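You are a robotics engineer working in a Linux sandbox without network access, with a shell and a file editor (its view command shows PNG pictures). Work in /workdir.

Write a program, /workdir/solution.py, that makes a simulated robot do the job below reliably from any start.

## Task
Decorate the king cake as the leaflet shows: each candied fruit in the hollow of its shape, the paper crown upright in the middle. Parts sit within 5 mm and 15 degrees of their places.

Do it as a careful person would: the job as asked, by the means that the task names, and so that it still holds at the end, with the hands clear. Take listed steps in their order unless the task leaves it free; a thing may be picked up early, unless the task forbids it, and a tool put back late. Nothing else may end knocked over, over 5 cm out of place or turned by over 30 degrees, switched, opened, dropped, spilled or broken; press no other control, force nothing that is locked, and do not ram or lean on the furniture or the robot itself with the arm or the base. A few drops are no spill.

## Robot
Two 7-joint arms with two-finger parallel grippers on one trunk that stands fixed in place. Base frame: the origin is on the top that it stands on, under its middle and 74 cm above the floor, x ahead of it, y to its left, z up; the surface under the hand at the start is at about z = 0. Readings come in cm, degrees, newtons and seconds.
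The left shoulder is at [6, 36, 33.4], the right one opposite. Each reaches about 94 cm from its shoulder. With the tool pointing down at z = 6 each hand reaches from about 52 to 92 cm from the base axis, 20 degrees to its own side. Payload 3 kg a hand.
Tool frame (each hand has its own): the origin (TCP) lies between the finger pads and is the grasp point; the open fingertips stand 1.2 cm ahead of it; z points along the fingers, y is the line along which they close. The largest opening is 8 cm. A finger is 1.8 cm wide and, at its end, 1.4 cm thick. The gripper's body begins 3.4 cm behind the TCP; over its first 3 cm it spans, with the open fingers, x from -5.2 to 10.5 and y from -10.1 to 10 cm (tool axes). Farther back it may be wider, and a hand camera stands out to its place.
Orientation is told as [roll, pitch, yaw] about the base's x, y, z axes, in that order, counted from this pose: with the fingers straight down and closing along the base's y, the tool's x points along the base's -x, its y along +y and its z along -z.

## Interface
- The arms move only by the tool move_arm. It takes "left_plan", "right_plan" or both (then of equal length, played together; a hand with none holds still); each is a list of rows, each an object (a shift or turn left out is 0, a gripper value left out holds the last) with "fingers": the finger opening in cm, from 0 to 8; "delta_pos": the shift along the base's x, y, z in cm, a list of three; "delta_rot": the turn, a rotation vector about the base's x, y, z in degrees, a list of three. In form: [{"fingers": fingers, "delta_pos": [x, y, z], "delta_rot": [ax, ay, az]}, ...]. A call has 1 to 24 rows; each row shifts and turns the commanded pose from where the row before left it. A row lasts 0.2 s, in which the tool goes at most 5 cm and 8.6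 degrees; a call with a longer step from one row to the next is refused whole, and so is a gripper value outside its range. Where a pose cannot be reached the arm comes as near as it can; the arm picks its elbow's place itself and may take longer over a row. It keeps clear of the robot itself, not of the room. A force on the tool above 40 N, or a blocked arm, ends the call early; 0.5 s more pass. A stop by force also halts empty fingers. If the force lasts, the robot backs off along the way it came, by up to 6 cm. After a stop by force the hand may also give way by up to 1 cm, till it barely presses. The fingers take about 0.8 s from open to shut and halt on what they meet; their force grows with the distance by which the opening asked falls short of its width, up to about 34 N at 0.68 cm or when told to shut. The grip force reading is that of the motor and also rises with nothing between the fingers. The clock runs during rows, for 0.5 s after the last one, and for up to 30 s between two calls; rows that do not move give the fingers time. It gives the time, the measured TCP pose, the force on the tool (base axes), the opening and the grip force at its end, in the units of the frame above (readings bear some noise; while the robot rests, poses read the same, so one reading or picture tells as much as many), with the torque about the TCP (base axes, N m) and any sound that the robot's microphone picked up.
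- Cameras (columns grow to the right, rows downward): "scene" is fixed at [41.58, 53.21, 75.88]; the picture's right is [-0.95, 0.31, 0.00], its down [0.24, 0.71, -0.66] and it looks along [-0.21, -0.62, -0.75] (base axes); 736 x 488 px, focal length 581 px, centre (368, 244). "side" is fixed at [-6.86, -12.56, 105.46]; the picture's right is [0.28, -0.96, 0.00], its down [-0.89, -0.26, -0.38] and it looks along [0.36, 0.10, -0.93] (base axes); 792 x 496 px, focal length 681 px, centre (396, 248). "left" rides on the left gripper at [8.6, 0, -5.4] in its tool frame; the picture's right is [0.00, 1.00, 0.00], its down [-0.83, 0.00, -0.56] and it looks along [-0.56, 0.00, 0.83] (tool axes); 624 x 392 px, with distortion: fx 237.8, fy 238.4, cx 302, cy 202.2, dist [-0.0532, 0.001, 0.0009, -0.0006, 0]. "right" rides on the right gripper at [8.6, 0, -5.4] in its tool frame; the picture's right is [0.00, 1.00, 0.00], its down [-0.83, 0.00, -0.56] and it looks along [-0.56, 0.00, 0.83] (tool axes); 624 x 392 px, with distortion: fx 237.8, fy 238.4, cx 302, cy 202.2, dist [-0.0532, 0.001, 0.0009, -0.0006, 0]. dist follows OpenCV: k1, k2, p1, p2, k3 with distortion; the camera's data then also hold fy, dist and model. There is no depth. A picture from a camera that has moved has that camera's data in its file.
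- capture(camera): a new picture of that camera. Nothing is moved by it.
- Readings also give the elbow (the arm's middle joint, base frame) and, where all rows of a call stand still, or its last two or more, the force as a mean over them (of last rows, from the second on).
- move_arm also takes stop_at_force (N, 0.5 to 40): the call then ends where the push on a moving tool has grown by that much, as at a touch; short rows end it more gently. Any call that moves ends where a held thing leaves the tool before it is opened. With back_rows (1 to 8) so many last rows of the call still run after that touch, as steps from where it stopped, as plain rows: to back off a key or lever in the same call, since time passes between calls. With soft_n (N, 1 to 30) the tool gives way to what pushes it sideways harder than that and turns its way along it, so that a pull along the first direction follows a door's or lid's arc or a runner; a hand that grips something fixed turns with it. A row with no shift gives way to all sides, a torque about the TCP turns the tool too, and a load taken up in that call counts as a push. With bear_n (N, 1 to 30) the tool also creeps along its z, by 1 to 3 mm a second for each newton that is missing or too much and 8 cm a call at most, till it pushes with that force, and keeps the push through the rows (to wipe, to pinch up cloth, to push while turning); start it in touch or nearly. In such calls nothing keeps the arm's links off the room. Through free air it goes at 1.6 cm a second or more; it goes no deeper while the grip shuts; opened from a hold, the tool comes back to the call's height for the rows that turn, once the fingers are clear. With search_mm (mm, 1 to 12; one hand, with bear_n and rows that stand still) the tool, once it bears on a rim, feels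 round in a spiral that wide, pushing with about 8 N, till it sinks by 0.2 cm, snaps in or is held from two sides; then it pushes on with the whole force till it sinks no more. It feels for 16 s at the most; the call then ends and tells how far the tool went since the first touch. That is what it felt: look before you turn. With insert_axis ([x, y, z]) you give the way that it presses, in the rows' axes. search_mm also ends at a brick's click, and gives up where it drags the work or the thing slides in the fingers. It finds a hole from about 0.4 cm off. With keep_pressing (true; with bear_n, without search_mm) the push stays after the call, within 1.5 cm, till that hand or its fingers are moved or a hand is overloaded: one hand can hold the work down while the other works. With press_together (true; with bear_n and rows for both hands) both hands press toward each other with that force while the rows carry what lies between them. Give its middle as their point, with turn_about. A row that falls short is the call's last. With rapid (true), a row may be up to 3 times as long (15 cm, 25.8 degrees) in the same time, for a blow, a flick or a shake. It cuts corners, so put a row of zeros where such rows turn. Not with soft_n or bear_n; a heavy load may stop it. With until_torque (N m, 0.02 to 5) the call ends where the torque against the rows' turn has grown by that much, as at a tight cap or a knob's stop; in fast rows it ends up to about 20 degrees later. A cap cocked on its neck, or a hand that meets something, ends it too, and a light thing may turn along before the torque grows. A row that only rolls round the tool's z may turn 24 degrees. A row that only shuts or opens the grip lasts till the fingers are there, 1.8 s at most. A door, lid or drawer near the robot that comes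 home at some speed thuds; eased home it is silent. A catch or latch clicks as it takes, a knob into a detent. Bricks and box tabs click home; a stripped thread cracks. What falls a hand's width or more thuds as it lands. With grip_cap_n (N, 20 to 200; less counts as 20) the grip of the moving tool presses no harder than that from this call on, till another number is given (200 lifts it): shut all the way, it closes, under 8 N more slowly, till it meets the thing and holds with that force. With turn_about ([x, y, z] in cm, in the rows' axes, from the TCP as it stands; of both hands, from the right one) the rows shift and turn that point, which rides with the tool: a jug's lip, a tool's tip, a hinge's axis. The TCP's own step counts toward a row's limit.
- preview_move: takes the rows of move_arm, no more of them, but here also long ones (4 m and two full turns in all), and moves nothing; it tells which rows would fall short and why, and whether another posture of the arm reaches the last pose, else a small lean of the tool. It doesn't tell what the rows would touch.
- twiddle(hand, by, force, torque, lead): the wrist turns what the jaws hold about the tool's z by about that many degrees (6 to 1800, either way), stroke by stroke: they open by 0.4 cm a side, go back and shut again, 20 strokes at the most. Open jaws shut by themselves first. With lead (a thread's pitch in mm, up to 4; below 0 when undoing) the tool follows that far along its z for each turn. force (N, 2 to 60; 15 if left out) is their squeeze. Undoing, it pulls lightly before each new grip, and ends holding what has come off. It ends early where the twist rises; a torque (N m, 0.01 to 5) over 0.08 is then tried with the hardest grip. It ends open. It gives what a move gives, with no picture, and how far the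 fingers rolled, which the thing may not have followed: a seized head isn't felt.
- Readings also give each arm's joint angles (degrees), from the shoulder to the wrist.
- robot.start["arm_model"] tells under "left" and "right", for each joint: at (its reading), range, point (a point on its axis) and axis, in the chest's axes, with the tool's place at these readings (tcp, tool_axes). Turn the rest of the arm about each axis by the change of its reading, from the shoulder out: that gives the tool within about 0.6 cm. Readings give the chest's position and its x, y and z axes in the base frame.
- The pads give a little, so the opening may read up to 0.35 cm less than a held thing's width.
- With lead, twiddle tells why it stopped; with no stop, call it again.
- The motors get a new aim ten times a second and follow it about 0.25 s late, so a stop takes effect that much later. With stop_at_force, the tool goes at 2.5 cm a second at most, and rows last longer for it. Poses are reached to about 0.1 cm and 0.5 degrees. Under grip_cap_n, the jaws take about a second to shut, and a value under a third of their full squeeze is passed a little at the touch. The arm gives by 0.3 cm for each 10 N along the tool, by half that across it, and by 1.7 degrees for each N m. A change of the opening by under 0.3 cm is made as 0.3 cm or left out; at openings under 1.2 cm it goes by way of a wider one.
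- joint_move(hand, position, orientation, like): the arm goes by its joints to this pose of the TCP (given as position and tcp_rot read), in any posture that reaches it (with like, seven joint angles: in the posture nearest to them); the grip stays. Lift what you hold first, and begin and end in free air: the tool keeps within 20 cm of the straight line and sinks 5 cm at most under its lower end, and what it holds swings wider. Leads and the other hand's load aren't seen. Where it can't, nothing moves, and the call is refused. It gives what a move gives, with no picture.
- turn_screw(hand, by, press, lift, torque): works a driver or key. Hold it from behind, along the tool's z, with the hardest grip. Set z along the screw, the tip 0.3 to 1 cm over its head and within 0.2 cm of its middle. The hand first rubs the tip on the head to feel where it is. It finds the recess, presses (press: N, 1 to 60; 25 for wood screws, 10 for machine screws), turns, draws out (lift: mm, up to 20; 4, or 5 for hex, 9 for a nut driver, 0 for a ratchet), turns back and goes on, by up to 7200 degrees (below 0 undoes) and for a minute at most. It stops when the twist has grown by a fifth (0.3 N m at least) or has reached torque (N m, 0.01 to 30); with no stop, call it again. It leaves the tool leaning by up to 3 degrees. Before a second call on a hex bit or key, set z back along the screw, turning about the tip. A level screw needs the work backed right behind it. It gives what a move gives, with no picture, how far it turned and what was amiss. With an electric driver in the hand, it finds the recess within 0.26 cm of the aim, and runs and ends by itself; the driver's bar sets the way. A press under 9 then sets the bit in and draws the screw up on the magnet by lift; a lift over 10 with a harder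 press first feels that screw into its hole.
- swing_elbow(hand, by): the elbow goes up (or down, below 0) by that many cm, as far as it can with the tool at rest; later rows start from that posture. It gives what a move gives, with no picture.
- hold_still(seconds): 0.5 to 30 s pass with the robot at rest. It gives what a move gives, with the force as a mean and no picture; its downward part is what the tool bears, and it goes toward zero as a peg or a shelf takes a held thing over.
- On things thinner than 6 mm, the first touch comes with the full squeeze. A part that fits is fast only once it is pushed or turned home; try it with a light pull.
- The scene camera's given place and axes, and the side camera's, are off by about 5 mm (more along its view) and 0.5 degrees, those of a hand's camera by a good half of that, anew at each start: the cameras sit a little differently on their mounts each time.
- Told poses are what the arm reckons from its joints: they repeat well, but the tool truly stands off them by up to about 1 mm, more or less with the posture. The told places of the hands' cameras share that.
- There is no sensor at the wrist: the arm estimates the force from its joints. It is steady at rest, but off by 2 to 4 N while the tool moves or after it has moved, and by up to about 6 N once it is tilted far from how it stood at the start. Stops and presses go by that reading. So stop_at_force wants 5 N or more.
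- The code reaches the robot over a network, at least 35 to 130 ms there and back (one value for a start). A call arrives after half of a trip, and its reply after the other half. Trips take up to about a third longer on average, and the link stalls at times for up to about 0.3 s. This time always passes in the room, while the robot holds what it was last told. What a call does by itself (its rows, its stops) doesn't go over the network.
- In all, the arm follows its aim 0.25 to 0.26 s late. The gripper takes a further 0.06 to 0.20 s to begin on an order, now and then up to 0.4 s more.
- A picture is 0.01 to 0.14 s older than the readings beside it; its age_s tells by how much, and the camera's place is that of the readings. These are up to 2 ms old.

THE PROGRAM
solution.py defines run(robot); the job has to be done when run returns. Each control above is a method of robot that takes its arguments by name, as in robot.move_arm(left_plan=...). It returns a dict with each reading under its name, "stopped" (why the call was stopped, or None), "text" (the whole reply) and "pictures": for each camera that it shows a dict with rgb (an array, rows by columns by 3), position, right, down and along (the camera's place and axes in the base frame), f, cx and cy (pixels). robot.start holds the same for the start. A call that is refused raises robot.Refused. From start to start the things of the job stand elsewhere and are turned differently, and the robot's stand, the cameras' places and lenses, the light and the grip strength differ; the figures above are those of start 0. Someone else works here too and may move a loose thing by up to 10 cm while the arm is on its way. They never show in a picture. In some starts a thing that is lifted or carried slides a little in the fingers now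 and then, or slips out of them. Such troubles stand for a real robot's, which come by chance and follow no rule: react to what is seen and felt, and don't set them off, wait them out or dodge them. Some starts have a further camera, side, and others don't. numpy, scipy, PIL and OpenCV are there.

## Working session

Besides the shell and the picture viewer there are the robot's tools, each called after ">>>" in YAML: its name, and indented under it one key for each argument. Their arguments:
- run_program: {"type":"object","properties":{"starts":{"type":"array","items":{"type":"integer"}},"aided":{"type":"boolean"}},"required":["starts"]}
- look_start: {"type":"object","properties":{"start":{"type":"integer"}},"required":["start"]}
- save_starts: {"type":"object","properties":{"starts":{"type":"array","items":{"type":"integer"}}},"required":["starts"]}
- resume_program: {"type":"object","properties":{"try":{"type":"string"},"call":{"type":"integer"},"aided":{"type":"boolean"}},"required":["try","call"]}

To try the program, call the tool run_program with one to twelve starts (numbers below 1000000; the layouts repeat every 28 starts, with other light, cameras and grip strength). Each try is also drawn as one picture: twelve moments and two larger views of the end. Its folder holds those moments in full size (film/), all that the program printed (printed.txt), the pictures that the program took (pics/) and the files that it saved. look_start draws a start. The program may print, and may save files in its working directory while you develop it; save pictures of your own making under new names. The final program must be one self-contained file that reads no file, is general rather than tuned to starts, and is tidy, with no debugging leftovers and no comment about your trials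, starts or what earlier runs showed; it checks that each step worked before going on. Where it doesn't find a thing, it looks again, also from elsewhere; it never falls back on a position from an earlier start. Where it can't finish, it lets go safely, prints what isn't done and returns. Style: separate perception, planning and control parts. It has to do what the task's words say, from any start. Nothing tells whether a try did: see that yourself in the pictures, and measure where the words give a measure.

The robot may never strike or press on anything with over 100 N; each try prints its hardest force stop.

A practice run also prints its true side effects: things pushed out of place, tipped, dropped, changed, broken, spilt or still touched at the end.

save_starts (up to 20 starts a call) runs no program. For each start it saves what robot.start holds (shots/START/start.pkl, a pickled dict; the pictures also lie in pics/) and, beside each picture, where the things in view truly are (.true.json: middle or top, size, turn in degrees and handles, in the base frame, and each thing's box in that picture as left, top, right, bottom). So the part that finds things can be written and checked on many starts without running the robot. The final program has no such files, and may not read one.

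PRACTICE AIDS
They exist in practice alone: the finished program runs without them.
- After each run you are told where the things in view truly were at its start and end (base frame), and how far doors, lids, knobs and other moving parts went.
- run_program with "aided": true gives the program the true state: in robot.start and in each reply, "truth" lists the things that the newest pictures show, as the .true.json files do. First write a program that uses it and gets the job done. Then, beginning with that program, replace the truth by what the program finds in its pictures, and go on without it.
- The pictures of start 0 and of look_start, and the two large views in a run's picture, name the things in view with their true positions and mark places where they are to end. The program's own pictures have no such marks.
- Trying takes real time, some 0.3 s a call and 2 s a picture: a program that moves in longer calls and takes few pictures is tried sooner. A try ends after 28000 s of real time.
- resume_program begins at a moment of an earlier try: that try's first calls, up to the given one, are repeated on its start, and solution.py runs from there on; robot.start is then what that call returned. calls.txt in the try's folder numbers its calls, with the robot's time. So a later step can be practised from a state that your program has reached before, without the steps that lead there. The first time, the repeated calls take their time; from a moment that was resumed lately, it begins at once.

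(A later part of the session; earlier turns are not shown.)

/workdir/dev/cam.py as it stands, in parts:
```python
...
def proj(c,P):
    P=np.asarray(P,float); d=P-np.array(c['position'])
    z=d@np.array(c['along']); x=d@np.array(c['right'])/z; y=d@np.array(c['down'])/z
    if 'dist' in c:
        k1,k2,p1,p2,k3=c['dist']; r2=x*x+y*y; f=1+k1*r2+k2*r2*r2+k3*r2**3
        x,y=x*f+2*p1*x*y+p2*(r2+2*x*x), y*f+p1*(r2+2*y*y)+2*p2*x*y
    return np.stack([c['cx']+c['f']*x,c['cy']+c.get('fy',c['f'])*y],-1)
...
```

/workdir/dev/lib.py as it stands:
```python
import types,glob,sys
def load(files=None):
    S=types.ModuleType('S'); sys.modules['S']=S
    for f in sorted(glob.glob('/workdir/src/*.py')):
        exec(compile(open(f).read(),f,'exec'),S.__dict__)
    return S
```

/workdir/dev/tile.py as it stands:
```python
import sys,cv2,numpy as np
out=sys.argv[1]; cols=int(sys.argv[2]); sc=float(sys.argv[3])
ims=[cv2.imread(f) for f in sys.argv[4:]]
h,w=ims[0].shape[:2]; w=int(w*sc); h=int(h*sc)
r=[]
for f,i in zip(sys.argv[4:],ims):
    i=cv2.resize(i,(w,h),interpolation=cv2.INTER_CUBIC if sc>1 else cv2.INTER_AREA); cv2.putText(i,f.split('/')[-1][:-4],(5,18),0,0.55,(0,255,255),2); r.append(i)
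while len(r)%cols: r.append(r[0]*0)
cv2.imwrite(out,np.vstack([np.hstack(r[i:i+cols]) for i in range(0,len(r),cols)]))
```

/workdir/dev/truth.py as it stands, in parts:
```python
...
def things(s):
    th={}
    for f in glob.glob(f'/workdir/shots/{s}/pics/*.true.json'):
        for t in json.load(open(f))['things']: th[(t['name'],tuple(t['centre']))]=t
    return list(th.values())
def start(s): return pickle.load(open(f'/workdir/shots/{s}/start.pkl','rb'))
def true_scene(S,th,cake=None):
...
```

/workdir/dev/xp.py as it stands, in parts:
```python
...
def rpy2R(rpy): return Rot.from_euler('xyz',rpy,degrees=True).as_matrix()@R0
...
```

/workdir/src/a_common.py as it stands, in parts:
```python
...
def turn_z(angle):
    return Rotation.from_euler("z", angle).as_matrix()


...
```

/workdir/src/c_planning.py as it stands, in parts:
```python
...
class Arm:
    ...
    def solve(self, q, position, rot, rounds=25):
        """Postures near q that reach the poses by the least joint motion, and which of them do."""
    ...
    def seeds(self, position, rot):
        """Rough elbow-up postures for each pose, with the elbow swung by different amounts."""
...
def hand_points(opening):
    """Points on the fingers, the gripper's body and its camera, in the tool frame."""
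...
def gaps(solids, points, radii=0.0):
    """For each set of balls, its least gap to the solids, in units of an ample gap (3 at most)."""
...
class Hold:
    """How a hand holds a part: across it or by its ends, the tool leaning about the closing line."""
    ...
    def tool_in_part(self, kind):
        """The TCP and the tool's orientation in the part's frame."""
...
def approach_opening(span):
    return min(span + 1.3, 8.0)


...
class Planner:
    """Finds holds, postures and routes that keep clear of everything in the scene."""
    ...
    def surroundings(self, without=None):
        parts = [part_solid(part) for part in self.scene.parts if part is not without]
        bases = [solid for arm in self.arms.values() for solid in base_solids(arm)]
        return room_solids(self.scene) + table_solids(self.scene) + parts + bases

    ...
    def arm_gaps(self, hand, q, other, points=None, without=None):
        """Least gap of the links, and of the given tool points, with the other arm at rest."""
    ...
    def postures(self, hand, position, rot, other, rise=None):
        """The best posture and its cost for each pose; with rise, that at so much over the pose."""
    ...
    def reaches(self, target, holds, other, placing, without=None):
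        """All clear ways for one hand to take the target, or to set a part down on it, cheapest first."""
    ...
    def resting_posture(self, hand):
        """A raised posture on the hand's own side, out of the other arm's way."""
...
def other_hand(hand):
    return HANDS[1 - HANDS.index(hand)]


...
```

```bash
cd /workdir && python3 - <<'E'
import sys; sys.path.insert(0,'dev')
import truth
for s in range(28):
    st=truth.start(s); p=st['pictures']
    print(s, list(p), 'scene',[round(v) for v in p['scene']['position']],[round(v,2) for v in p['scene']['along']], p['scene']['rgb'].shape[:2], round(p['scene']['f']), 'side', ([round(v) for v in p['side']['position']],round(p['side']['f'])) if 'side' in p else None, 'L',[round(v) for v in st['left_position']],'R',[round(v) for v in st['right_position']], p['left']['rgb'].shape[:2], round(p['left']['f']))
E
python3 dev/tile.py dev/t.png 2 1.0 start0/pics/000_scene.png start0/pics/000_side.png start0/pics/000_left.png start0/pics/000_right.png; ls runs/004_start0/pics | head -50
```

```text
0 ['scene', 'right', 'left', 'side'] scene [42, 53, 76] [np.float64(-0.21), np.float64(-0.62), np.float64(-0.75)] (488, 736) 581 side ([-7, -13, 105], 681) L [48, -4, 27] R [38, -56, 29] (392, 624) 238
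1 ['scene', 'right', 'left', 'side'] scene [46, 95, 82] [np.float64(-0.14), np.float64(-0.81), np.float64(-0.56)] (488, 736) 670 side ([-3, 0, 106], 553) L [56, -5, 34] R [41, -42, 36] (392, 624) 238
2 ['scene', 'right', 'left', 'side'] scene [32, 108, 84] [np.float64(0.03), np.float64(-0.8), np.float64(-0.6)] (488, 736) 670 side ([0, 8, 107], 606) L [58, 30, 29] R [63, -21, 26] (392, 624) 238
3 ['scene', 'right', 'left', 'side'] scene [31, 79, 61] [np.float64(0.05), np.float64(-0.83), np.float64(-0.56)] (488, 736) 553 side ([1, -14, 100], 459) L [54, 28, 31] R [52, -23, 34] (392, 624) 238
4 ['scene', 'right', 'left', 'side'] scene [6, 71, 63] [np.float64(0.36), np.float64(-0.71), np.float64(-0.6)] (488, 736) 576 side ([42, 139, 100], 681) L [53, 26, 36] R [53, -30, 27] (392, 624) 238
5 ['scene', 'right', 'left', 'side'] scene [5, 64, 75] [np.float64(0.26), np.float64(-0.67), np.float64(-0.7)] (488, 736) 584 side ([37, 135, 108], 681) L [48, 18, 34] R [51, -25, 27] (392, 624) 238
6 ['scene', 'right', 'left', 'side'] scene [17, 69, 81] [np.float64(0.23), np.float64(-0.62), np.float64(-0.75)] (488, 736) 498 side ([-1, 7, 107], 681) L [55, 37, 36] R [54, -12, 35] (392, 624) 238
7 ['scene', 'right', 'left', 'side'] scene [41, 100, 89] [np.float64(-0.11), np.float64(-0.76), np.float64(-0.64)] (488, 736) 670 side ([3, -3, 112], 564) L [54, 11, 33] R [51, -28, 34] (392, 624) 238
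8 ['scene', 'right', 'left', 'side'] scene [12, 70, 75] [np.float64(0.31), np.float64(-0.68), np.float64(-0.66)] (488, 736) 496 side ([51, 132, 119], 681) L [61, 26, 35] R [56, -34, 34] (392, 624) 238
9 ['scene', 'right', 'left', 'side'] scene [-25, 23, 116] [np.float64(0.41), np.float64(-0.42), np.float64(-0.81)] (488, 736) 670 side ([38, 39, 116], 681) L [48, -2, 26] R [34, -46, 32] (392, 624) 238
10 ['scene', 'right', 'left', 'side'] scene [49, 59, 76] [np.float64(-0.27), np.float64(-0.6), np.float64(-0.75)] (488, 736) 518 side ([4, 1, 105], 602) L [59, 17, 33] R [45, -27, 34] (392, 624) 238
11 ['scene', 'right', 'left', 'side'] scene [-5, 37, 68] [np.float64(0.39), np.float64(-0.72), np.float64(-0.57)] (488, 736) 670 side ([59, 38, 68], 681) L [62, -3, 33] R [7, -78, 30] (392, 624) 238
12 ['scene', 'right', 'left', 'side'] scene [42, 67, 77] [np.float64(-0.02), np.float64(-0.68), np.float64(-0.73)] (488, 736) 556 side ([6, 9, 106], 681) L [64, 27, 35] R [53, -23, 29] (392, 624) 238
13 ['scene', 'right', 'left', 'side'] scene [-18, 32, 75] [np.float64(0.59), np.float64(-0.49), np.float64(-0.64)] (488, 736) 579 side ([40, 75, 96], 681) L [49, -1, 36] R [44, -49, 36] (392, 624) 238
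14 ['scene', 'right', 'left', 'side'] scene [59, 66, 64] [np.float64(-0.39), np.float64(-0.68), np.float64(-0.62)] (488, 736) 536 side ([5, 10, 105], 641) L [59, 21, 32] R [47, -32, 29] (392, 624) 238
15 ['scene', 'right', 'left', 'side'] scene [-39, 85, 140] [np.float64(0.45), np.float64(-0.51), np.float64(-0.73)] (488, 736) 670 side ([11, 82, 43], 628) L [63, 28, 30] R [59, -34, 29] (392, 624) 238
16 ['scene', 'right', 'left', 'side'] scene [6, 72, 61] [np.float64(0.34), np.float64(-0.75), np.float64(-0.57)] (488, 736) 538 side ([45, 130, 112], 681) L [54, 15, 31] R [45, -26, 34] (392, 624) 238
17 ['scene', 'right', 'left', 'side'] scene [36, 100, 84] [np.float64(-0.04), np.float64(-0.81), np.float64(-0.58)] (488, 736) 670 side ([-5, -10, 106], 681) L [60, 14, 30] R [47, -29, 36] (392, 624) 238
18 ['scene', 'right', 'left', 'side'] scene [43, 56, 89] [np.float64(-0.16), np.float64(-0.46), np.float64(-0.87)] (488, 736) 670 side ([2, -8, 109], 668) L [57, 21, 27] R [56, -23, 29] (392, 624) 238
19 ['scene', 'right', 'left', 'side'] scene [-11, 2, 88] [np.float64(0.34), np.float64(0.11), np.float64(-0.93)] (488, 736) 312 side ([30, 68, 82], 545) L [52, 39, 32] R [63, -16, 32] (392, 624) 238
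20 ['scene', 'right', 'left', 'side'] scene [-20, 29, 57] [np.float64(0.64), np.float64(-0.59), np.float64(-0.48)] (488, 736) 670 side ([0, 36, 119], 681) L [58, -4, 34] R [34, -43, 31] (392, 624) 238
21 ['scene', 'right', 'left', 'side'] scene [9, -78, 106] [np.float64(0.25), np.float64(0.32), np.float64(-0.91)] (488, 736) 422 side ([52, -22, 106], 552) L [53, -8, 35] R [7, -78, 26] (392, 624) 238
22 ['scene', 'right', 'left', 'side'] scene [28, 72, 63] [np.float64(0.05), np.float64(-0.78), np.float64(-0.62)] (488, 736) 560 side ([-2, 12, 101], 681) L [57, 14, 29] R [52, -30, 26] (392, 624) 238
23 ['scene', 'right', 'left', 'side'] scene [44, 61, 86] [np.float64(-0.14), np.float64(-0.56), np.float64(-0.82)] (488, 736) 670 side ([3, 86, 36], 679) L [60, 22, 31] R [54, -23, 36] (392, 624) 238
24 ['scene', 'right', 'left', 'side'] scene [52, 51, 67] [np.float64(-0.37), np.float64(-0.68), np.float64(-0.63)] (488, 736) 647 side ([-7, -7, 104], 517) L [56, -6, 27] R [31, -45, 33] (392, 624) 238
25 ['scene', 'right', 'left', 'side'] scene [41, 80, 105] [np.float64(-0.06), np.float64(-0.65), np.float64(-0.75)] (488, 736) 670 side ([-1, 1, 108], 565) L [56, 5, 35] R [43, -47, 36] (392, 624) 238
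26 ['scene', 'right', 'left', 'side'] scene [35, 68, 77] [np.float64(0.03), np.float64(-0.68), np.float64(-0.73)] (488, 736) 565 side ([8, 8, 108], 681) L [59, 25, 35] R [54, -32, 30] (392, 624) 238
27 ['scene', 'right', 'left', 'side'] scene [10, 72, 67] [np.float64(0.35), np.float64(-0.72), np.float64(-0.6)] (488, 736) 573 side ([47, 137, 107], 681) L [60, 20, 30] R [50, -22, 34] (392, 624) 238
000_left.json
000_left.png
000_right.json
000_right.png
000_scene.json
000_scene.png
000_side.json
000_side.png
003_left.json
003_left.png
005_left.json
005_left.png
011_left.json
011_left.png
013_left.json
013_left.png
016_left.json
016_left.png
018_left.json
018_left.png
021_left.json
021_left.png
023_left.json
023_left.png
026_left.json
026_left.png
028_left.json
028_left.png
031_left.json
031_left.png
034_left.json
034_left.png
036_left.json
036_left.png
038_left.json
038_left.png
042_left.json
042_left.png
044_left.json
044_left.png
046_left.json
046_left.png
049_left.json
049_left.png
052_left.json
052_left.png
054_left.json
054_left.png
057_left.json
057_left.png
```

View /workdir/dev/t.png

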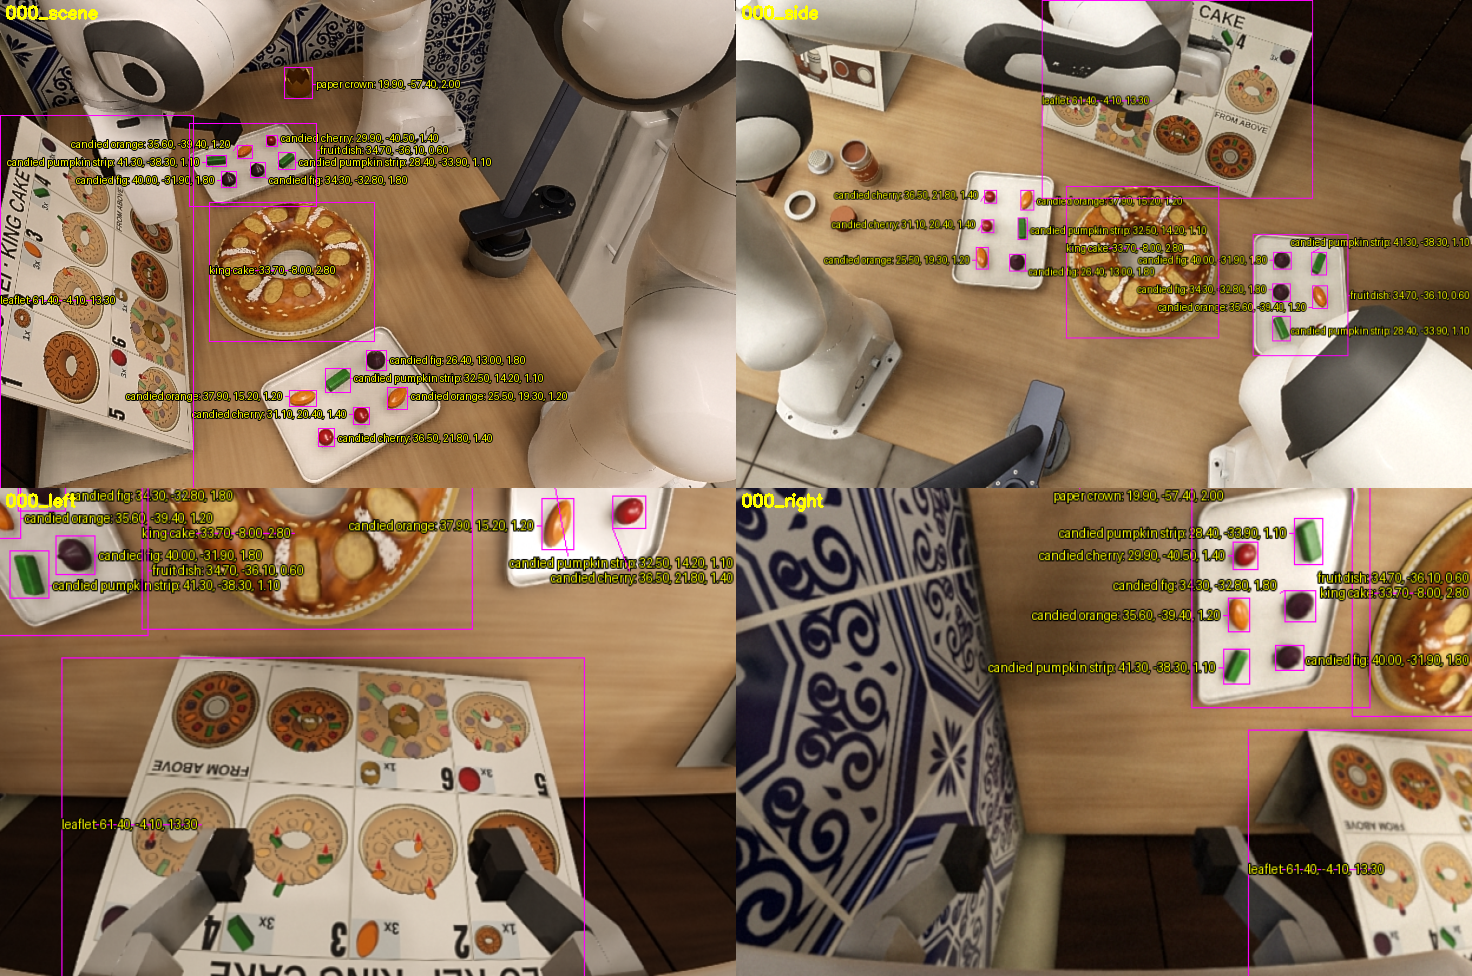

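```bash
cd /workdir && export OMP_NUM_THREADS=1 && (python3 dev/feas.py 0 1 2 3 4 5 6 7 8 9 10 11 12 13 > dev/f1.txt 2>&1 & python3 dev/feas.py 14 15 16 17 18 19 20 21 22 23 24 25 26 27 > dev/f2.txt 2>&1; wait); cat dev/f1.txt dev/f2.txt; python3 - <<'E'
import sys; sys.path.insert(0,'dev')
import truth
for s in range(28):
    th=truth.things(s)
    print(s,[ (t['name'][:5],[round(v) for v in t['centre'][:2]],round(t['yaw'])) for t in th if t['name'] in('paper crown','king cake','fruit dish')], sum(t['name'].startswith('cand') for t in th))
E
```

```text
0 r+0:1 r+20:4 l+0:1 | r+0:1 l+10:3 r+0:1 | l-10:2 r+0:1 l+10:3 | l+20:3/2 r+0:1 r+0:1 | r+30:12/2 | 7s
1 r-10:2 l+10:4 r+0:1 | r+0:1 l-10:2 r-20:3 | l-10:2 r+0:1 l+0:1 | l-10:3 r+0:1 r+0:1 | r+0:4 | 7s
2 l+20:4 l+0:2 r+0:1 | r+0:1/2 l+0:1 l+0:1/2 | l+0:1 r-10:3/3 l+0:1 | l-10:2 l+0:1 r-10:2 | l+0:7/X | 9s
3 NONE(0,32) l+10:2 r+0:2 | r+0:1 l+0:1 r+0:1 | l+0:1 r-10:3 l+0:1 | l+0:1 r-20:3/2 r-20:3/2 | l+10:5 | 7s
4 r+20:3/2 l+10:3/2 r+0:1 | r+0:1 l+10:2 r+0:1 | r+0:1 r-10:2 l+0:1 | l+0:1 r+0:1 r+0:1/2 | r+20:5 | 7s
5 r+42:7 l+0:1 r+0:1 | r+0:1 l-10:2 l+0:1 | l+0:1 r-10:2 l+0:1 | l-10:2 r+0:1 r+10:2 | r+0:4 | 7s
6 l+0:5/2 r+0:3 r+0:1/2 | r+10:2/2 l+0:1 r+0:1 | r+0:1 r+30:5/2 r+0:1 | l+10:2 r-10:2 r-20:3/2 | l+10:5/3 | 10s
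7 r+20:4/2 l+0:2 r+0:1 | r+0:1 l+0:1 l+0:1 | l+0:1 r-20:3 l+0:1 | l-10:3 r+0:1 r-10:2 | r-10:9 | 7s
8 r+20:4/2 l+10:2/2 r+0:2 | r+0:1 l+0:1 r+0:1 | r+0:1 r-10:2 l+0:1 | l+0:1 r+0:1 r-10:2 | r-10:5/2 | 7s
9 l+0:1 r+0:2 l+10:2 | l+0:1 r+20:7 r+0:1 | r+0:1 l-10:2 r-10:3 | r+0:1 l-10:2/2 l+0:1 | r+20:6 | 7s
10 r+10:2 l+0:2 r+0:1 | r+0:1 l+0:1 l+0:1 | l+0:1 r+0:1 l+0:1 | l-10:2 r+0:1 r+0:1 | l-10:4/X | 9s
11 l+10:2/3 r+0:3 l+0:1 | l+0:1 r+30:7 r+0:1 | r+0:2 l+10:2 r+10:3 | r+10:2 l+0:1 l-10:2/2 | r+20:5/2 | 8s
12 l+20:3 l+0:2 r+0:1 | r+0:1 l+0:1 l+10:2 | l+0:1 r+0:1 l+0:1 | l+0:1 l+0:1 l+0:2 | r+0:4 | 7s
13 r+0:2 r+20:4 l+0:1 | l+0:1 r+30:5 r+0:1 | r+10:3 r+0:1 l+20:3 | r+0:5/2 l+0:1 l+0:1 | r-10:7 | 6s
14 r-10:2/2 l+0:2 r+0:1 | r+0:1 l-10:2 l+10:2 | l+0:1 r+0:2 l+0:1 | l+0:1 r+0:1/2 r+0:1 | l+20:6/2 | 7s
15 r+10:4 l+10:2 r+0:1 | r+0:1 l+0:1 r+0:1 | l+0:1 r+0:1 l+0:1 | l+0:1 r+0:1 r+10:2 | r-10:4/2 | 7s
16 r+20:5 l+0:2 r+0:1 | r+0:1 l+0:1 l+10:2 | l+0:1 r+0:1 l+0:1 | l+0:1 r+0:1 r+0:1 | r+20:5 | 8s
17 r-20E:11 r-10:4 r+0:1 | r+0:1 l+0:1 r+0:1 | l+0:1 r+10:2 l+0:1 | l+10:3/2 r+0:1 r-10:2 | r+0:4 | 7s
18 l+42:9 l+10:3 NONE(0,34) | r+0E:7 l+0:1 r+0:2 | r+0:1 r+20:3 l+0:1 | l+0:1 r-10:2/3 r+20:3 | l-10:7/X | 8s
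19 l+30:5 l+0:1 r+0:2 | r+0:1/3 l+0:1 l+10:2 | l+0:1 r-20:4/3 l+0:1 | l+0:1 l+0:2 r+10:2/3 | l+42:11 | 9s
20 l+0:1 r-10:3 l+10:2 | l+0:1 r+20:7 r+0:1 | r+10:3 l-10:2 r+0:1 | r+0:2 l+0:1 l-10:2/3 | r+20:5 | 8s
21 r+30:6 r+0:2 r+10:3 | l+0:1/3 r+0:1 r+10:3 | r+10:2 l+20:3/3 r+0:1 | r+0:1 r-20:4/2 l+0:1 | r-10:5 | 8s
22 r-10:2 l+0:1 r+0:1 | r+0:1 l+0:1 l+10:2 | l+0:1 r+0:1 l+0:1 | l+0:1 r+0:1 r+0:1 | r+10:5 | 7s
23 r+30:6/2 r+20:5 r+0:1 | r+0:1 l+0:1 r-10:2/2 | r+10:2 r-20:5 l+10:2 | l+10:2 r+0:1 r-10:2 | l+0:5/2 | 7s
24 r+0:1 r+0:3 l+0:1 | l+0:1 l+10:4 r+0:1/2 | r+0:1 l-10:2 l+10:2 | l+20:3 r+0:1 r+0:1 | r+20:5 | 7s
25 r-10:2 r+10:3 r+0:1 | r+0:1 l+20:3 r+0:1/2 | r+0:1 r+0:1 l+10:2 | l+20:4/2 r+0:1 r+0:1 | r+0:4 | 7s
26 l+0:5 l-10:2 r+0:1 | r+0:1 l+0:1 r+0:1 | l+0:2 r+0:1 l+0:1 | l+0:1 r+0:1 r-10:2/2 | r+0:4 | 7s
27 r+0:2 l+0:2 r+0:1 | r+0:1 l+0:1 l+10:3/2 | l+10:2 r+0:1 l+0:1 | l+0:1 r+0:1 r+0:1 | r+0:4 | 6s
0 [('paper', [20, -57], 5), ('king ', [34, -8], -90), ('fruit', [35, -36], -78)] 12
1 [('paper', [40, -49], 37), ('king ', [34, -8], -90), ('fruit', [28, -34], -93)] 12
2 [('paper', [27, -41], -1), ('fruit', [37, 35], -105), ('king ', [34, 7], -90)] 12
3 [('paper', [9, -15], -113), ('fruit', [34, -23], -86), ('fruit', [26, 29], -70)] 12
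4 [('paper', [36, -39], -174), ('fruit', [36, -22], -95), ('fruit', [33, 29], -108)] 12
5 [('paper', [43, -27], 2), ('fruit', [25, -25], -90), ('king ', [34, 2], -90)] 12
6 [('paper', [30, -36], 32), ('fruit', [37, -18], -79), ('fruit', [31, 36], -91)] 12
7 [('paper', [35, -49], -150), ('king ', [34, 2], -90), ('fruit', [24, -24], -100)] 12
8 [('paper', [37, -43], 173), ('fruit', [34, -24], -88), ('fruit', [33, 30], -98)] 12
9 [('paper', [15, -85], 12), ('fruit', [34, -12], -98), ('king ', [34, -38], -90)] 12
10 [('paper', [26, -44], -10), ('fruit', [26, -25], -98), ('fruit', [38, 28], -101)] 12
11 [('paper', [55, -73], 37), ('fruit', [23, -65], -114), ('fruit', [37, -10], -62)] 12
12 [('paper', [51, -37], 144), ('fruit', [30, -23], -89), ('king ', [34, 2], -90)] 12
13 [('paper', [19, -67], 46), ('fruit', [32, -46], -110), ('fruit', [36, 12], -117)] 12
14 [('paper', [27, -45], -158), ('fruit', [27, -26], -68), ('fruit', [37, 30], -111)] 12
15 [('paper', [39, -38], 76), ('fruit', [33, -23], -86), ('fruit', [35, 30], -70)] 12
16 [('paper', [36, -41], 105), ('king ', [34, 2], -90), ('fruit', [28, -25], -88)] 12
17 [('paper', [50, -42], -176), ('fruit', [35, -27], -89), ('king ', [34, -3], -90)] 12
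18 [('paper', [24, -40], -84), ('fruit', [32, -19], -101), ('king ', [29, 7], -90)] 12
19 [('paper', [8, -22], -23), ('fruit', [34, 36], -93)] 12
20 [('paper', [14, -81], -92), ('king ', [34, -38], -90), ('fruit', [31, -64], -107)] 12
21 [('paper', [12, -80], -6), ('fruit', [29, -73], -82), ('fruit', [34, -18], -106)] 12
22 [('paper', [36, -40], 139), ('fruit', [28, -23], -92), ('king ', [34, 2], -90)] 12
23 [('paper', [3, -13], -156), ('fruit', [32, -29], -78)] 12
24 [('paper', [23, -59], 21), ('fruit', [39, -42], -92), ('king ', [34, -18], -90)] 12
25 [('paper', [38, -55], 33), ('fruit', [37, -36], -90), ('king ', [34, -8], -90)] 12
26 [('paper', [50, -37], 135), ('fruit', [34, -22], -86), ('fruit', [32, 29], -78)] 12
27 [('paper', [50, -31], 109), ('fruit', [39, 28], -105), ('fruit', [29, -28], -99)] 12
```

```bash
cd /workdir && export OMP_NUM_THREADS=1 && cat > dev/dbg1.py <<'E'
import sys; sys.path.insert(0,'dev')
import lib,truth,numpy as np
S=lib.load(); np.set_printoptions(precision=2,suppress=True,linewidth=200)
for s in (3,18):
    sc=truth.true_scene(S,truth.things(s),truth.CAKE.get(s)); P=S.Planner(truth.start(s),sc)
    rest={h:P.resting_posture(h) for h in S.HANDS}
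    print(s,[(d.xy,np.degrees(d.yaw)) for d in sc.dishes])
    for p in sc.parts: print('  ',p.kind.name,p.foot,np.degrees(p.yaw).round(), np.hypot(*(p.foot[:2]-[6,36])).round(1),np.hypot(*(p.foot[:2]-[6,-36])).round(1))
    for p in sc.parts:
        if p.kind is not S.ORANGE: continue
        n=sum(len(P.reaches(p,[S.Hold(h,l,e) for l in S.LEAN_DEGREES for e in (False,True)],rest[S.other_hand(h)],False)) for h in S.HANDS)
        if n: continue
        print('hard',p.foot)
        solids=P.surroundings(p)
        for h in S.HANDS:
          for e in (False,True):
            for l in S.LEAN_DEGREES:
                for spin in (0,180):
                    tcp,tool=S.Hold(h,l,e).tool_in_part(p.kind); F=p.rot@S.turn_z(np.radians(spin))
                    pos=(p.foot+F@tcp)[None]; rot=(F@tool)[None]
                    pts=S.hand_points(S.approach_opening(p.kind.length if e else p.kind.width))
                    g=[(i,round(float(S.gaps([so],pos[:,None]+pts@rot.transpose(0,2,1))[0]),2)) for i,so in enumerate(solids)]
                    bad=[x for x in g if x[1]<0]
                    arm=P.arms[h]; q,fine=arm.solve(arm.seeds(pos,rot)[0],pos,rot)
                    if fine.any(): print(h,e,l,spin,'hand',bad,'arm',P.arm_gaps(h,q[fine],None).max().round(2), P.postures(h,pos,rot,None,np.array([8.]))[1])
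E
python3 dev/dbg1.py
```

```text
3 [(array([ 33.5, -22.9]), np.float64(3.999999999999993)), (array([26.2, 29. ]), np.float64(20.000000000000004))]
   orange [19.8 30.1  0.4] 38.0 15.0 67.5
   cherry [ 28.1 -26.6   0.4] -11.0 66.4 24.0
   pumpkin strip [27.5 26.   0.4] 29.0 23.7 65.6
   fig [ 39.2 -19.5   0.4] -20.0 64.7 37.1
   orange [ 33.8 -26.3   0.4] 25.0 68.2 29.4
   cherry [30.3 34.1  0.4] 40.0 24.4 74.2
   pumpkin strip [ 27.5 -19.9   0.4] 27.0 59.9 26.9
   fig [21.6 23.9  0.4] 5.0 19.7 61.9
   orange [32.7 27.8  0.4] 5.0 27.9 69.2
   cherry [25.2 31.9  0.4] 19.0 19.6 70.6
   pumpkin strip [ 39.7 -26.    0.4] -19.0 70.6 35.2
   fig [ 33.5 -19.6   0.4] 21.0 62.0 32.0
   paper crown [  9.2 -14.8   0. ] -113.0 50.9 21.4
hard [19.8 30.1  0.4]
left False 0 0 hand [(35, -2.24), (36, -1.3)] arm 2.01 [inf]
left False 0 180 hand [(35, -2.35), (36, -1.4)] arm 2.02 [inf]
left False 10 0 hand [(35, -1.63), (36, -0.41)] arm 2.04 [5.13]
left False -10 0 hand [(35, -2.74), (36, -2.07)] arm 0.98 [inf]
left False 20 180 hand [(35, -3.19), (36, -2.57)] arm 0.78 [inf]
left False -20 0 hand [(35, -3.11), (36, -2.54)] arm 0.7 [inf]
left False 30 180 hand [(35, -3.44), (36, -2.41)] arm 0.95 [inf]
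left False -30 0 hand [(10, -0.45), (35, -3.38), (36, -2.45)] arm -2.1 [inf]
left False 42 0 hand [] arm 2.27 [inf]
left False 42 180 hand [(35, -3.6), (36, -1.82), (37, -0.73)] arm -1.46 [inf]
left False -42 0 hand [(10, -15.49), (35, -3.57), (36, -1.75), (37, -0.64)] arm -1.46 [inf]
left False -42 180 hand [(10, -15.49), (16, -2.93)] arm 2.27 [inf]
left True 0 0 hand [(17, -0.69)] arm 0.25 [8.58]
left True 0 180 hand [(17, -0.69), (35, -2.32), (36, -0.99)] arm 2.01 [inf]
left True 30 180 hand [(17, -0.35), (35, -0.05)] arm 3.0 [inf]
left True -30 0 hand [(10, -0.45), (16, -3.12), (17, -0.35), (18, -1.01)] arm 3.0 [inf]
left True 42 180 hand [(17, -0.23)] arm 3.0 [3.06]
left True -42 0 hand [(10, -15.49), (16, -2.93), (17, -0.23), (18, -0.04)] arm 3.0 [inf]
right False 0 0 hand [(35, -2.24), (36, -1.3)] arm 2.01 [0.08]
right False 0 180 hand [(35, -2.35), (36, -1.4)] arm 2.01 [0.08]
right False 10 0 hand [(35, -1.63), (36, -0.41)] arm 1.98 [0.21]
right False 10 180 hand [(35, -2.83), (36, -2.15)] arm 0.98 [0.37]
right False -10 0 hand [(35, -2.74), (36, -2.07)] arm 0.98 [0.37]
right False -10 180 hand [(35, -1.74), (36, -0.53)] arm 1.97 [0.21]
right False 20 0 hand [(35, -0.96)] arm 1.61 [0.22]
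right False 20 180 hand [(35, -3.19), (36, -2.57)] arm 0.78 [0.73]
right False -20 0 hand [(35, -3.11), (36, -2.54)] arm 0.78 [0.73]
right False -20 180 hand [(27, -0.25), (35, -1.06)] arm 1.61 [0.22]
right False 30 0 hand [(35, -0.4)] arm 2.16 [0.1]
right False 30 180 hand [(35, -3.44), (36, -2.41)] arm 0.96 [0.66]
right False -30 0 hand [(10, -0.45), (35, -3.38), (36, -2.45)] arm 0.96 [0.66]
right False -30 180 hand [(10, -0.45), (16, -3.12), (20, -0.41), (35, -0.4)] arm 2.16 [0.1]
right False 42 180 hand [(35, -3.6), (36, -1.82), (37, -0.73)] arm 0.79 [1.38]
right False -42 0 hand [(10, -15.49), (35, -3.57), (36, -1.75), (37, -0.64)] arm -1.53 [inf]
right True 0 0 hand [(17, -0.69)] arm 0.25 [2.1]
right True 0 180 hand [(17, -0.69), (35, -2.32), (36, -0.99)] arm 2.01 [2.41]
right True 10 0 hand [(17, -0.53)] arm -0.69 [inf]
right True 10 180 hand [(17, -0.7), (35, -1.71), (36, -1.03)] arm 3.0 [1.62]
right True -10 0 hand [(17, -0.7)] arm 1.44 [0.02]
right True -10 180 hand [(17, -0.53), (35, -2.45), (36, -0.66)] arm -0.41 [inf]
right True 20 0 hand [(17, -0.37), (35, -0.68)] arm -2.31 [inf]
right True 20 180 hand [(17, -0.27), (35, -1.03), (36, -0.47)] arm 3.0 [0.45]
right True -20 0 hand [(17, -0.27)] arm 2.82 [0.05]
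right True -20 180 hand [(17, -0.37), (35, -2.45), (36, -0.63)] arm -2.31 [inf]
right True 30 0 hand [(17, -0.23), (35, -1.73), (36, -0.72), (37, -0.1)] arm -3.34 [inf]
right True 30 180 hand [(17, -0.35), (35, -0.05)] arm 3.0 [0.16]
right True -30 0 hand [(10, -0.45), (16, -3.12), (17, -0.35), (18, -1.01)] arm 3.0 [0.15]
right True -30 180 hand [(10, -0.45), (17, -0.23), (35, -2.45), (36, -0.63), (37, -0.03)] arm -3.43 [inf]
right True 42 0 hand [(17, -0.09), (35, -2.69), (36, -0.99), (37, -0.73)] arm -5.61 [inf]
right True 42 180 hand [(17, -0.23)] arm 3.0 [0.32]
right True -42 0 hand [(10, -15.49), (16, -2.93), (17, -0.23), (18, -0.04)] arm 3.0 [0.32]
right True -42 180 hand [(10, -15.49), (17, -0.09), (35, -2.6), (36, -0.97), (37, -0.64)] arm -5.58 [inf]
18 [(array([ 31.9, -18.9]), np.float64(-11.000000000000004))]
   orange [21.6 33.6  0.4] 17.0 15.8 71.3
   cherry [ 25.8 -21.1   0.4] -25.0 60.4 24.8
   pumpkin strip [27.4 27.2  0.4] 9.0 23.1 66.7
   fig [ 38.3 -17.    0.4] -35.0 62.1 37.5
   orange [ 31.4 -22.3   0.4] 10.0 63.6 28.9
   cherry [32.8 33.7  0.4] 19.0 26.9 74.7
   pumpkin strip [ 26.9 -14.5   0.4] 13.0 54.7 30.0
   fig [21.1 27.2  0.4] -15.0 17.5 65.0
   orange [32.9 27.   0.4] -16.0 28.4 68.5
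   cherry [27.2 33.5  0.4] -2.0 21.3 72.7
   pumpkin strip [ 37.1 -23.4   0.4] -34.0 67.0 33.6
   fig [ 32.8 -15.7   0.4] 6.0 58.2 33.6
   paper crown [ 24.2 -39.5   0. ] -84.0 77.7 18.5
hard [32.9 27.   0.4]
left False 0 0 hand [(16, -0.84)] arm 3.0 [3.64]
left False 0 180 hand [(16, -0.84)] arm 3.0 [6.76]
left False 10 0 hand [(16, -1.74)] arm 3.0 [1.63]
left False 10 180 hand [(16, -0.89)] arm 3.0 [inf]
left False -10 0 hand [(16, -0.89)] arm 3.0 [inf]
left False -10 180 hand [(16, -1.74)] arm 3.0 [1.63]
left False 20 0 hand [(16, -3.02)] arm 3.0 [0.18]
left False 20 180 hand [(16, -1.67)] arm 3.0 [3.94]
left False -20 0 hand [(16, -1.67), (25, -0.92)] arm 3.0 [3.94]
left False -20 180 hand [(16, -3.02)] arm 3.0 [0.18]
left False 30 0 hand [(16, -4.55)] arm 2.23 [0.]
left False 30 180 hand [(16, -2.46)] arm 2.51 [5.39]
left False -30 0 hand [(10, -0.45), (16, -2.46), (18, -1.28)] arm 2.51 [inf]
left False -30 180 hand [(10, -0.45), (16, -4.55)] arm 3.0 [0.]
left False 42 0 hand [(16, -6.21)] arm 0.98 [0.36]
left False -42 180 hand [(10, -15.49), (16, -6.21)] arm 0.98 [0.36]
left True 0 0 hand [(16, -0.32), (20, -0.86)] arm 3.0 [3.64]
left True 0 180 hand [(20, -0.86)] arm 3.0 [3.64]
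left True 10 0 hand [(20, -0.78)] arm 3.0 [2.77]
left True 10 180 hand [(20, -0.71)] arm 3.0 [2.66]
left True -10 0 hand [(16, -6.28), (20, -0.71)] arm 3.0 [4.98]
left True -10 180 hand [(20, -0.78)] arm 3.0 [2.76]
left True 20 0 hand [(20, -0.59)] arm 3.0 [2.29]
left True 20 180 hand [(20, -0.57)] arm 3.0 [2.07]
left True -20 0 hand [(16, -9.17), (20, -0.57)] arm 3.0 [4.39]
left True -20 180 hand [(20, -0.59)] arm 3.0 [2.28]
left True 30 0 hand [(20, -0.56)] arm 3.0 [1.58]
left True 30 180 hand [(20, -0.43)] arm 3.0 [1.29]
left True -30 0 hand [(10, -0.45), (16, -9.17), (17, -0.67), (20, -0.43)] arm 3.0 [3.73]
left True -30 180 hand [(10, -0.45), (20, -0.56)] arm 3.0 [1.58]
left True 42 0 hand [(20, -0.61)] arm 3.0 [0.82]
left True 42 180 hand [(20, -0.71)] arm -2.38 [inf]
left True -42 0 hand [(10, -15.49), (16, -9.17), (17, -0.67), (20, -0.71)] arm 0.52 [3.83]
left True -42 180 hand [(10, -15.49), (20, -0.61)] arm 3.0 [0.81]
right False 0 0 hand [(16, -0.84)] arm 2.93 [0.]
right False 0 180 hand [(16, -0.84)] arm 2.93 [0.]
right False 10 0 hand [(16, -1.74)] arm 2.72 [0.01]
right False 10 180 hand [(16, -0.89)] arm 2.63 [0.01]
right False -10 0 hand [(16, -0.89)] arm 2.63 [0.01]
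right False -10 180 hand [(16, -1.74)] arm 2.72 [0.01]
right False 20 0 hand [(16, -3.02)] arm 2.95 [0.04]
right False 20 180 hand [(16, -1.67)] arm 2.9 [0.05]
right False -20 0 hand [(16, -1.67), (25, -0.92)] arm 2.9 [0.05]
right False -20 180 hand [(16, -3.02)] arm 2.95 [0.04]
right False 30 0 hand [(16, -4.55)] arm 2.23 [0.07]
right False 30 180 hand [(16, -2.46)] arm 2.51 [0.1]
right False -30 0 hand [(10, -0.45), (16, -2.46), (18, -1.28)] arm 2.51 [0.64]
right False -30 180 hand [(10, -0.45), (16, -4.55)] arm 2.8 [0.07]
right False 42 0 hand [(16, -6.21)] arm 0.97 [0.48]
right False 42 180 hand [(16, -2.92)] arm -0.39 [inf]
right False -42 0 hand [(10, -15.49), (16, -2.92), (25, -0.67)] arm -0.39 [inf]
right False -42 180 hand [(10, -15.49), (16, -6.21)] arm 0.97 [0.48]
right True 0 0 hand [(16, -0.32), (20, -0.86)] arm 2.91 [0.]
right True 0 180 hand [(20, -0.86)] arm 2.91 [0.]
right True 10 0 hand [(20, -0.78)] arm 2.93 [0.]
right True 10 180 hand [(20, -0.71)] arm 2.98 [0.]
right True -10 0 hand [(16, -6.28), (20, -0.71)] arm 3.0 [0.]
right True -10 180 hand [(20, -0.78)] arm 2.93 [0.]
right True 20 0 hand [(20, -0.59)] arm 2.86 [0.]
right True 20 180 hand [(20, -0.57)] arm 2.52 [0.]
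right True -20 0 hand [(16, -9.17), (20, -0.57)] arm 2.72 [0.]
right True -20 180 hand [(20, -0.59)] arm 2.86 [0.]
right True 30 0 hand [(20, -0.56)] arm 2.78 [0.]
right True 30 180 hand [(20, -0.43)] arm 2.11 [0.01]
right True -30 0 hand [(10, -0.45), (16, -9.17), (17, -0.67), (20, -0.43)] arm 2.14 [0.01]
right True -30 180 hand [(10, -0.45), (20, -0.56)] arm 2.78 [0.]
right True 42 180 hand [(20, -0.71)] arm -2.39 [inf]
right True -42 0 hand [(10, -15.49), (16, -9.17), (17, -0.67), (20, -0.71)] arm 1.85 [0.78]
```

```bash
cd /workdir && python3 - <<'E'
import sys; sys.path.insert(0,'dev')
import truth,cv2,numpy as np,lib
from cam import proj
from xp import rpy2R
S=lib.load()
out=[]
for s,cam,h in ((15,'side','left'),(23,'side','left'),(20,'scene','left'),(3,'scene','left'),(16,'scene','left'),(11,'side','left')):
    st=truth.start(s); c=st['pictures'][cam]; p=np.array(st[h+'_position']); R=rpy2R(st[h+'_tcp_rot'])
    uv=proj(c,p+S.hand_points(8)@R.T); m=proj(c,p+R@[2,0,-6])
    k=3; im=cv2.resize(c['rgb'],None,fx=k,fy=k,interpolation=cv2.INTER_CUBIC); im=cv2.copyMakeBorder(im,600,600,600,600,0)
    for u in uv: cv2.circle(im,tuple(int(x*k+600) for x in u),2,(255,0,0),-1)
    for q in ((-5.2,0,-3.4),(-5.2,0,-6.4)):
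        cv2.circle(im,tuple(int(x*k+600) for x in proj(c,p+R@q)),4,(0,255,0),-1)
    x,y=(m*k+600).astype(int); print(s,m); x=np.clip(x,260,im.shape[1]-260); y=np.clip(y,260,im.shape[0]-260); out.append(im[y-260:y+260,x-260:x+260])
cv2.imwrite('dev/t.png',np.vstack([np.hstack(out[:3]),np.hstack(out[3:])])[:,:,::-1])
E
```

```text
15 [205.17842408  67.85477474]
23 [101.18486041  52.20077186]
20 [133.15179857  45.57656634]
3 [189.62133459 149.40933972]
16 [232.72742631  97.55999089]
11 [127.31099767 203.19033038]
```

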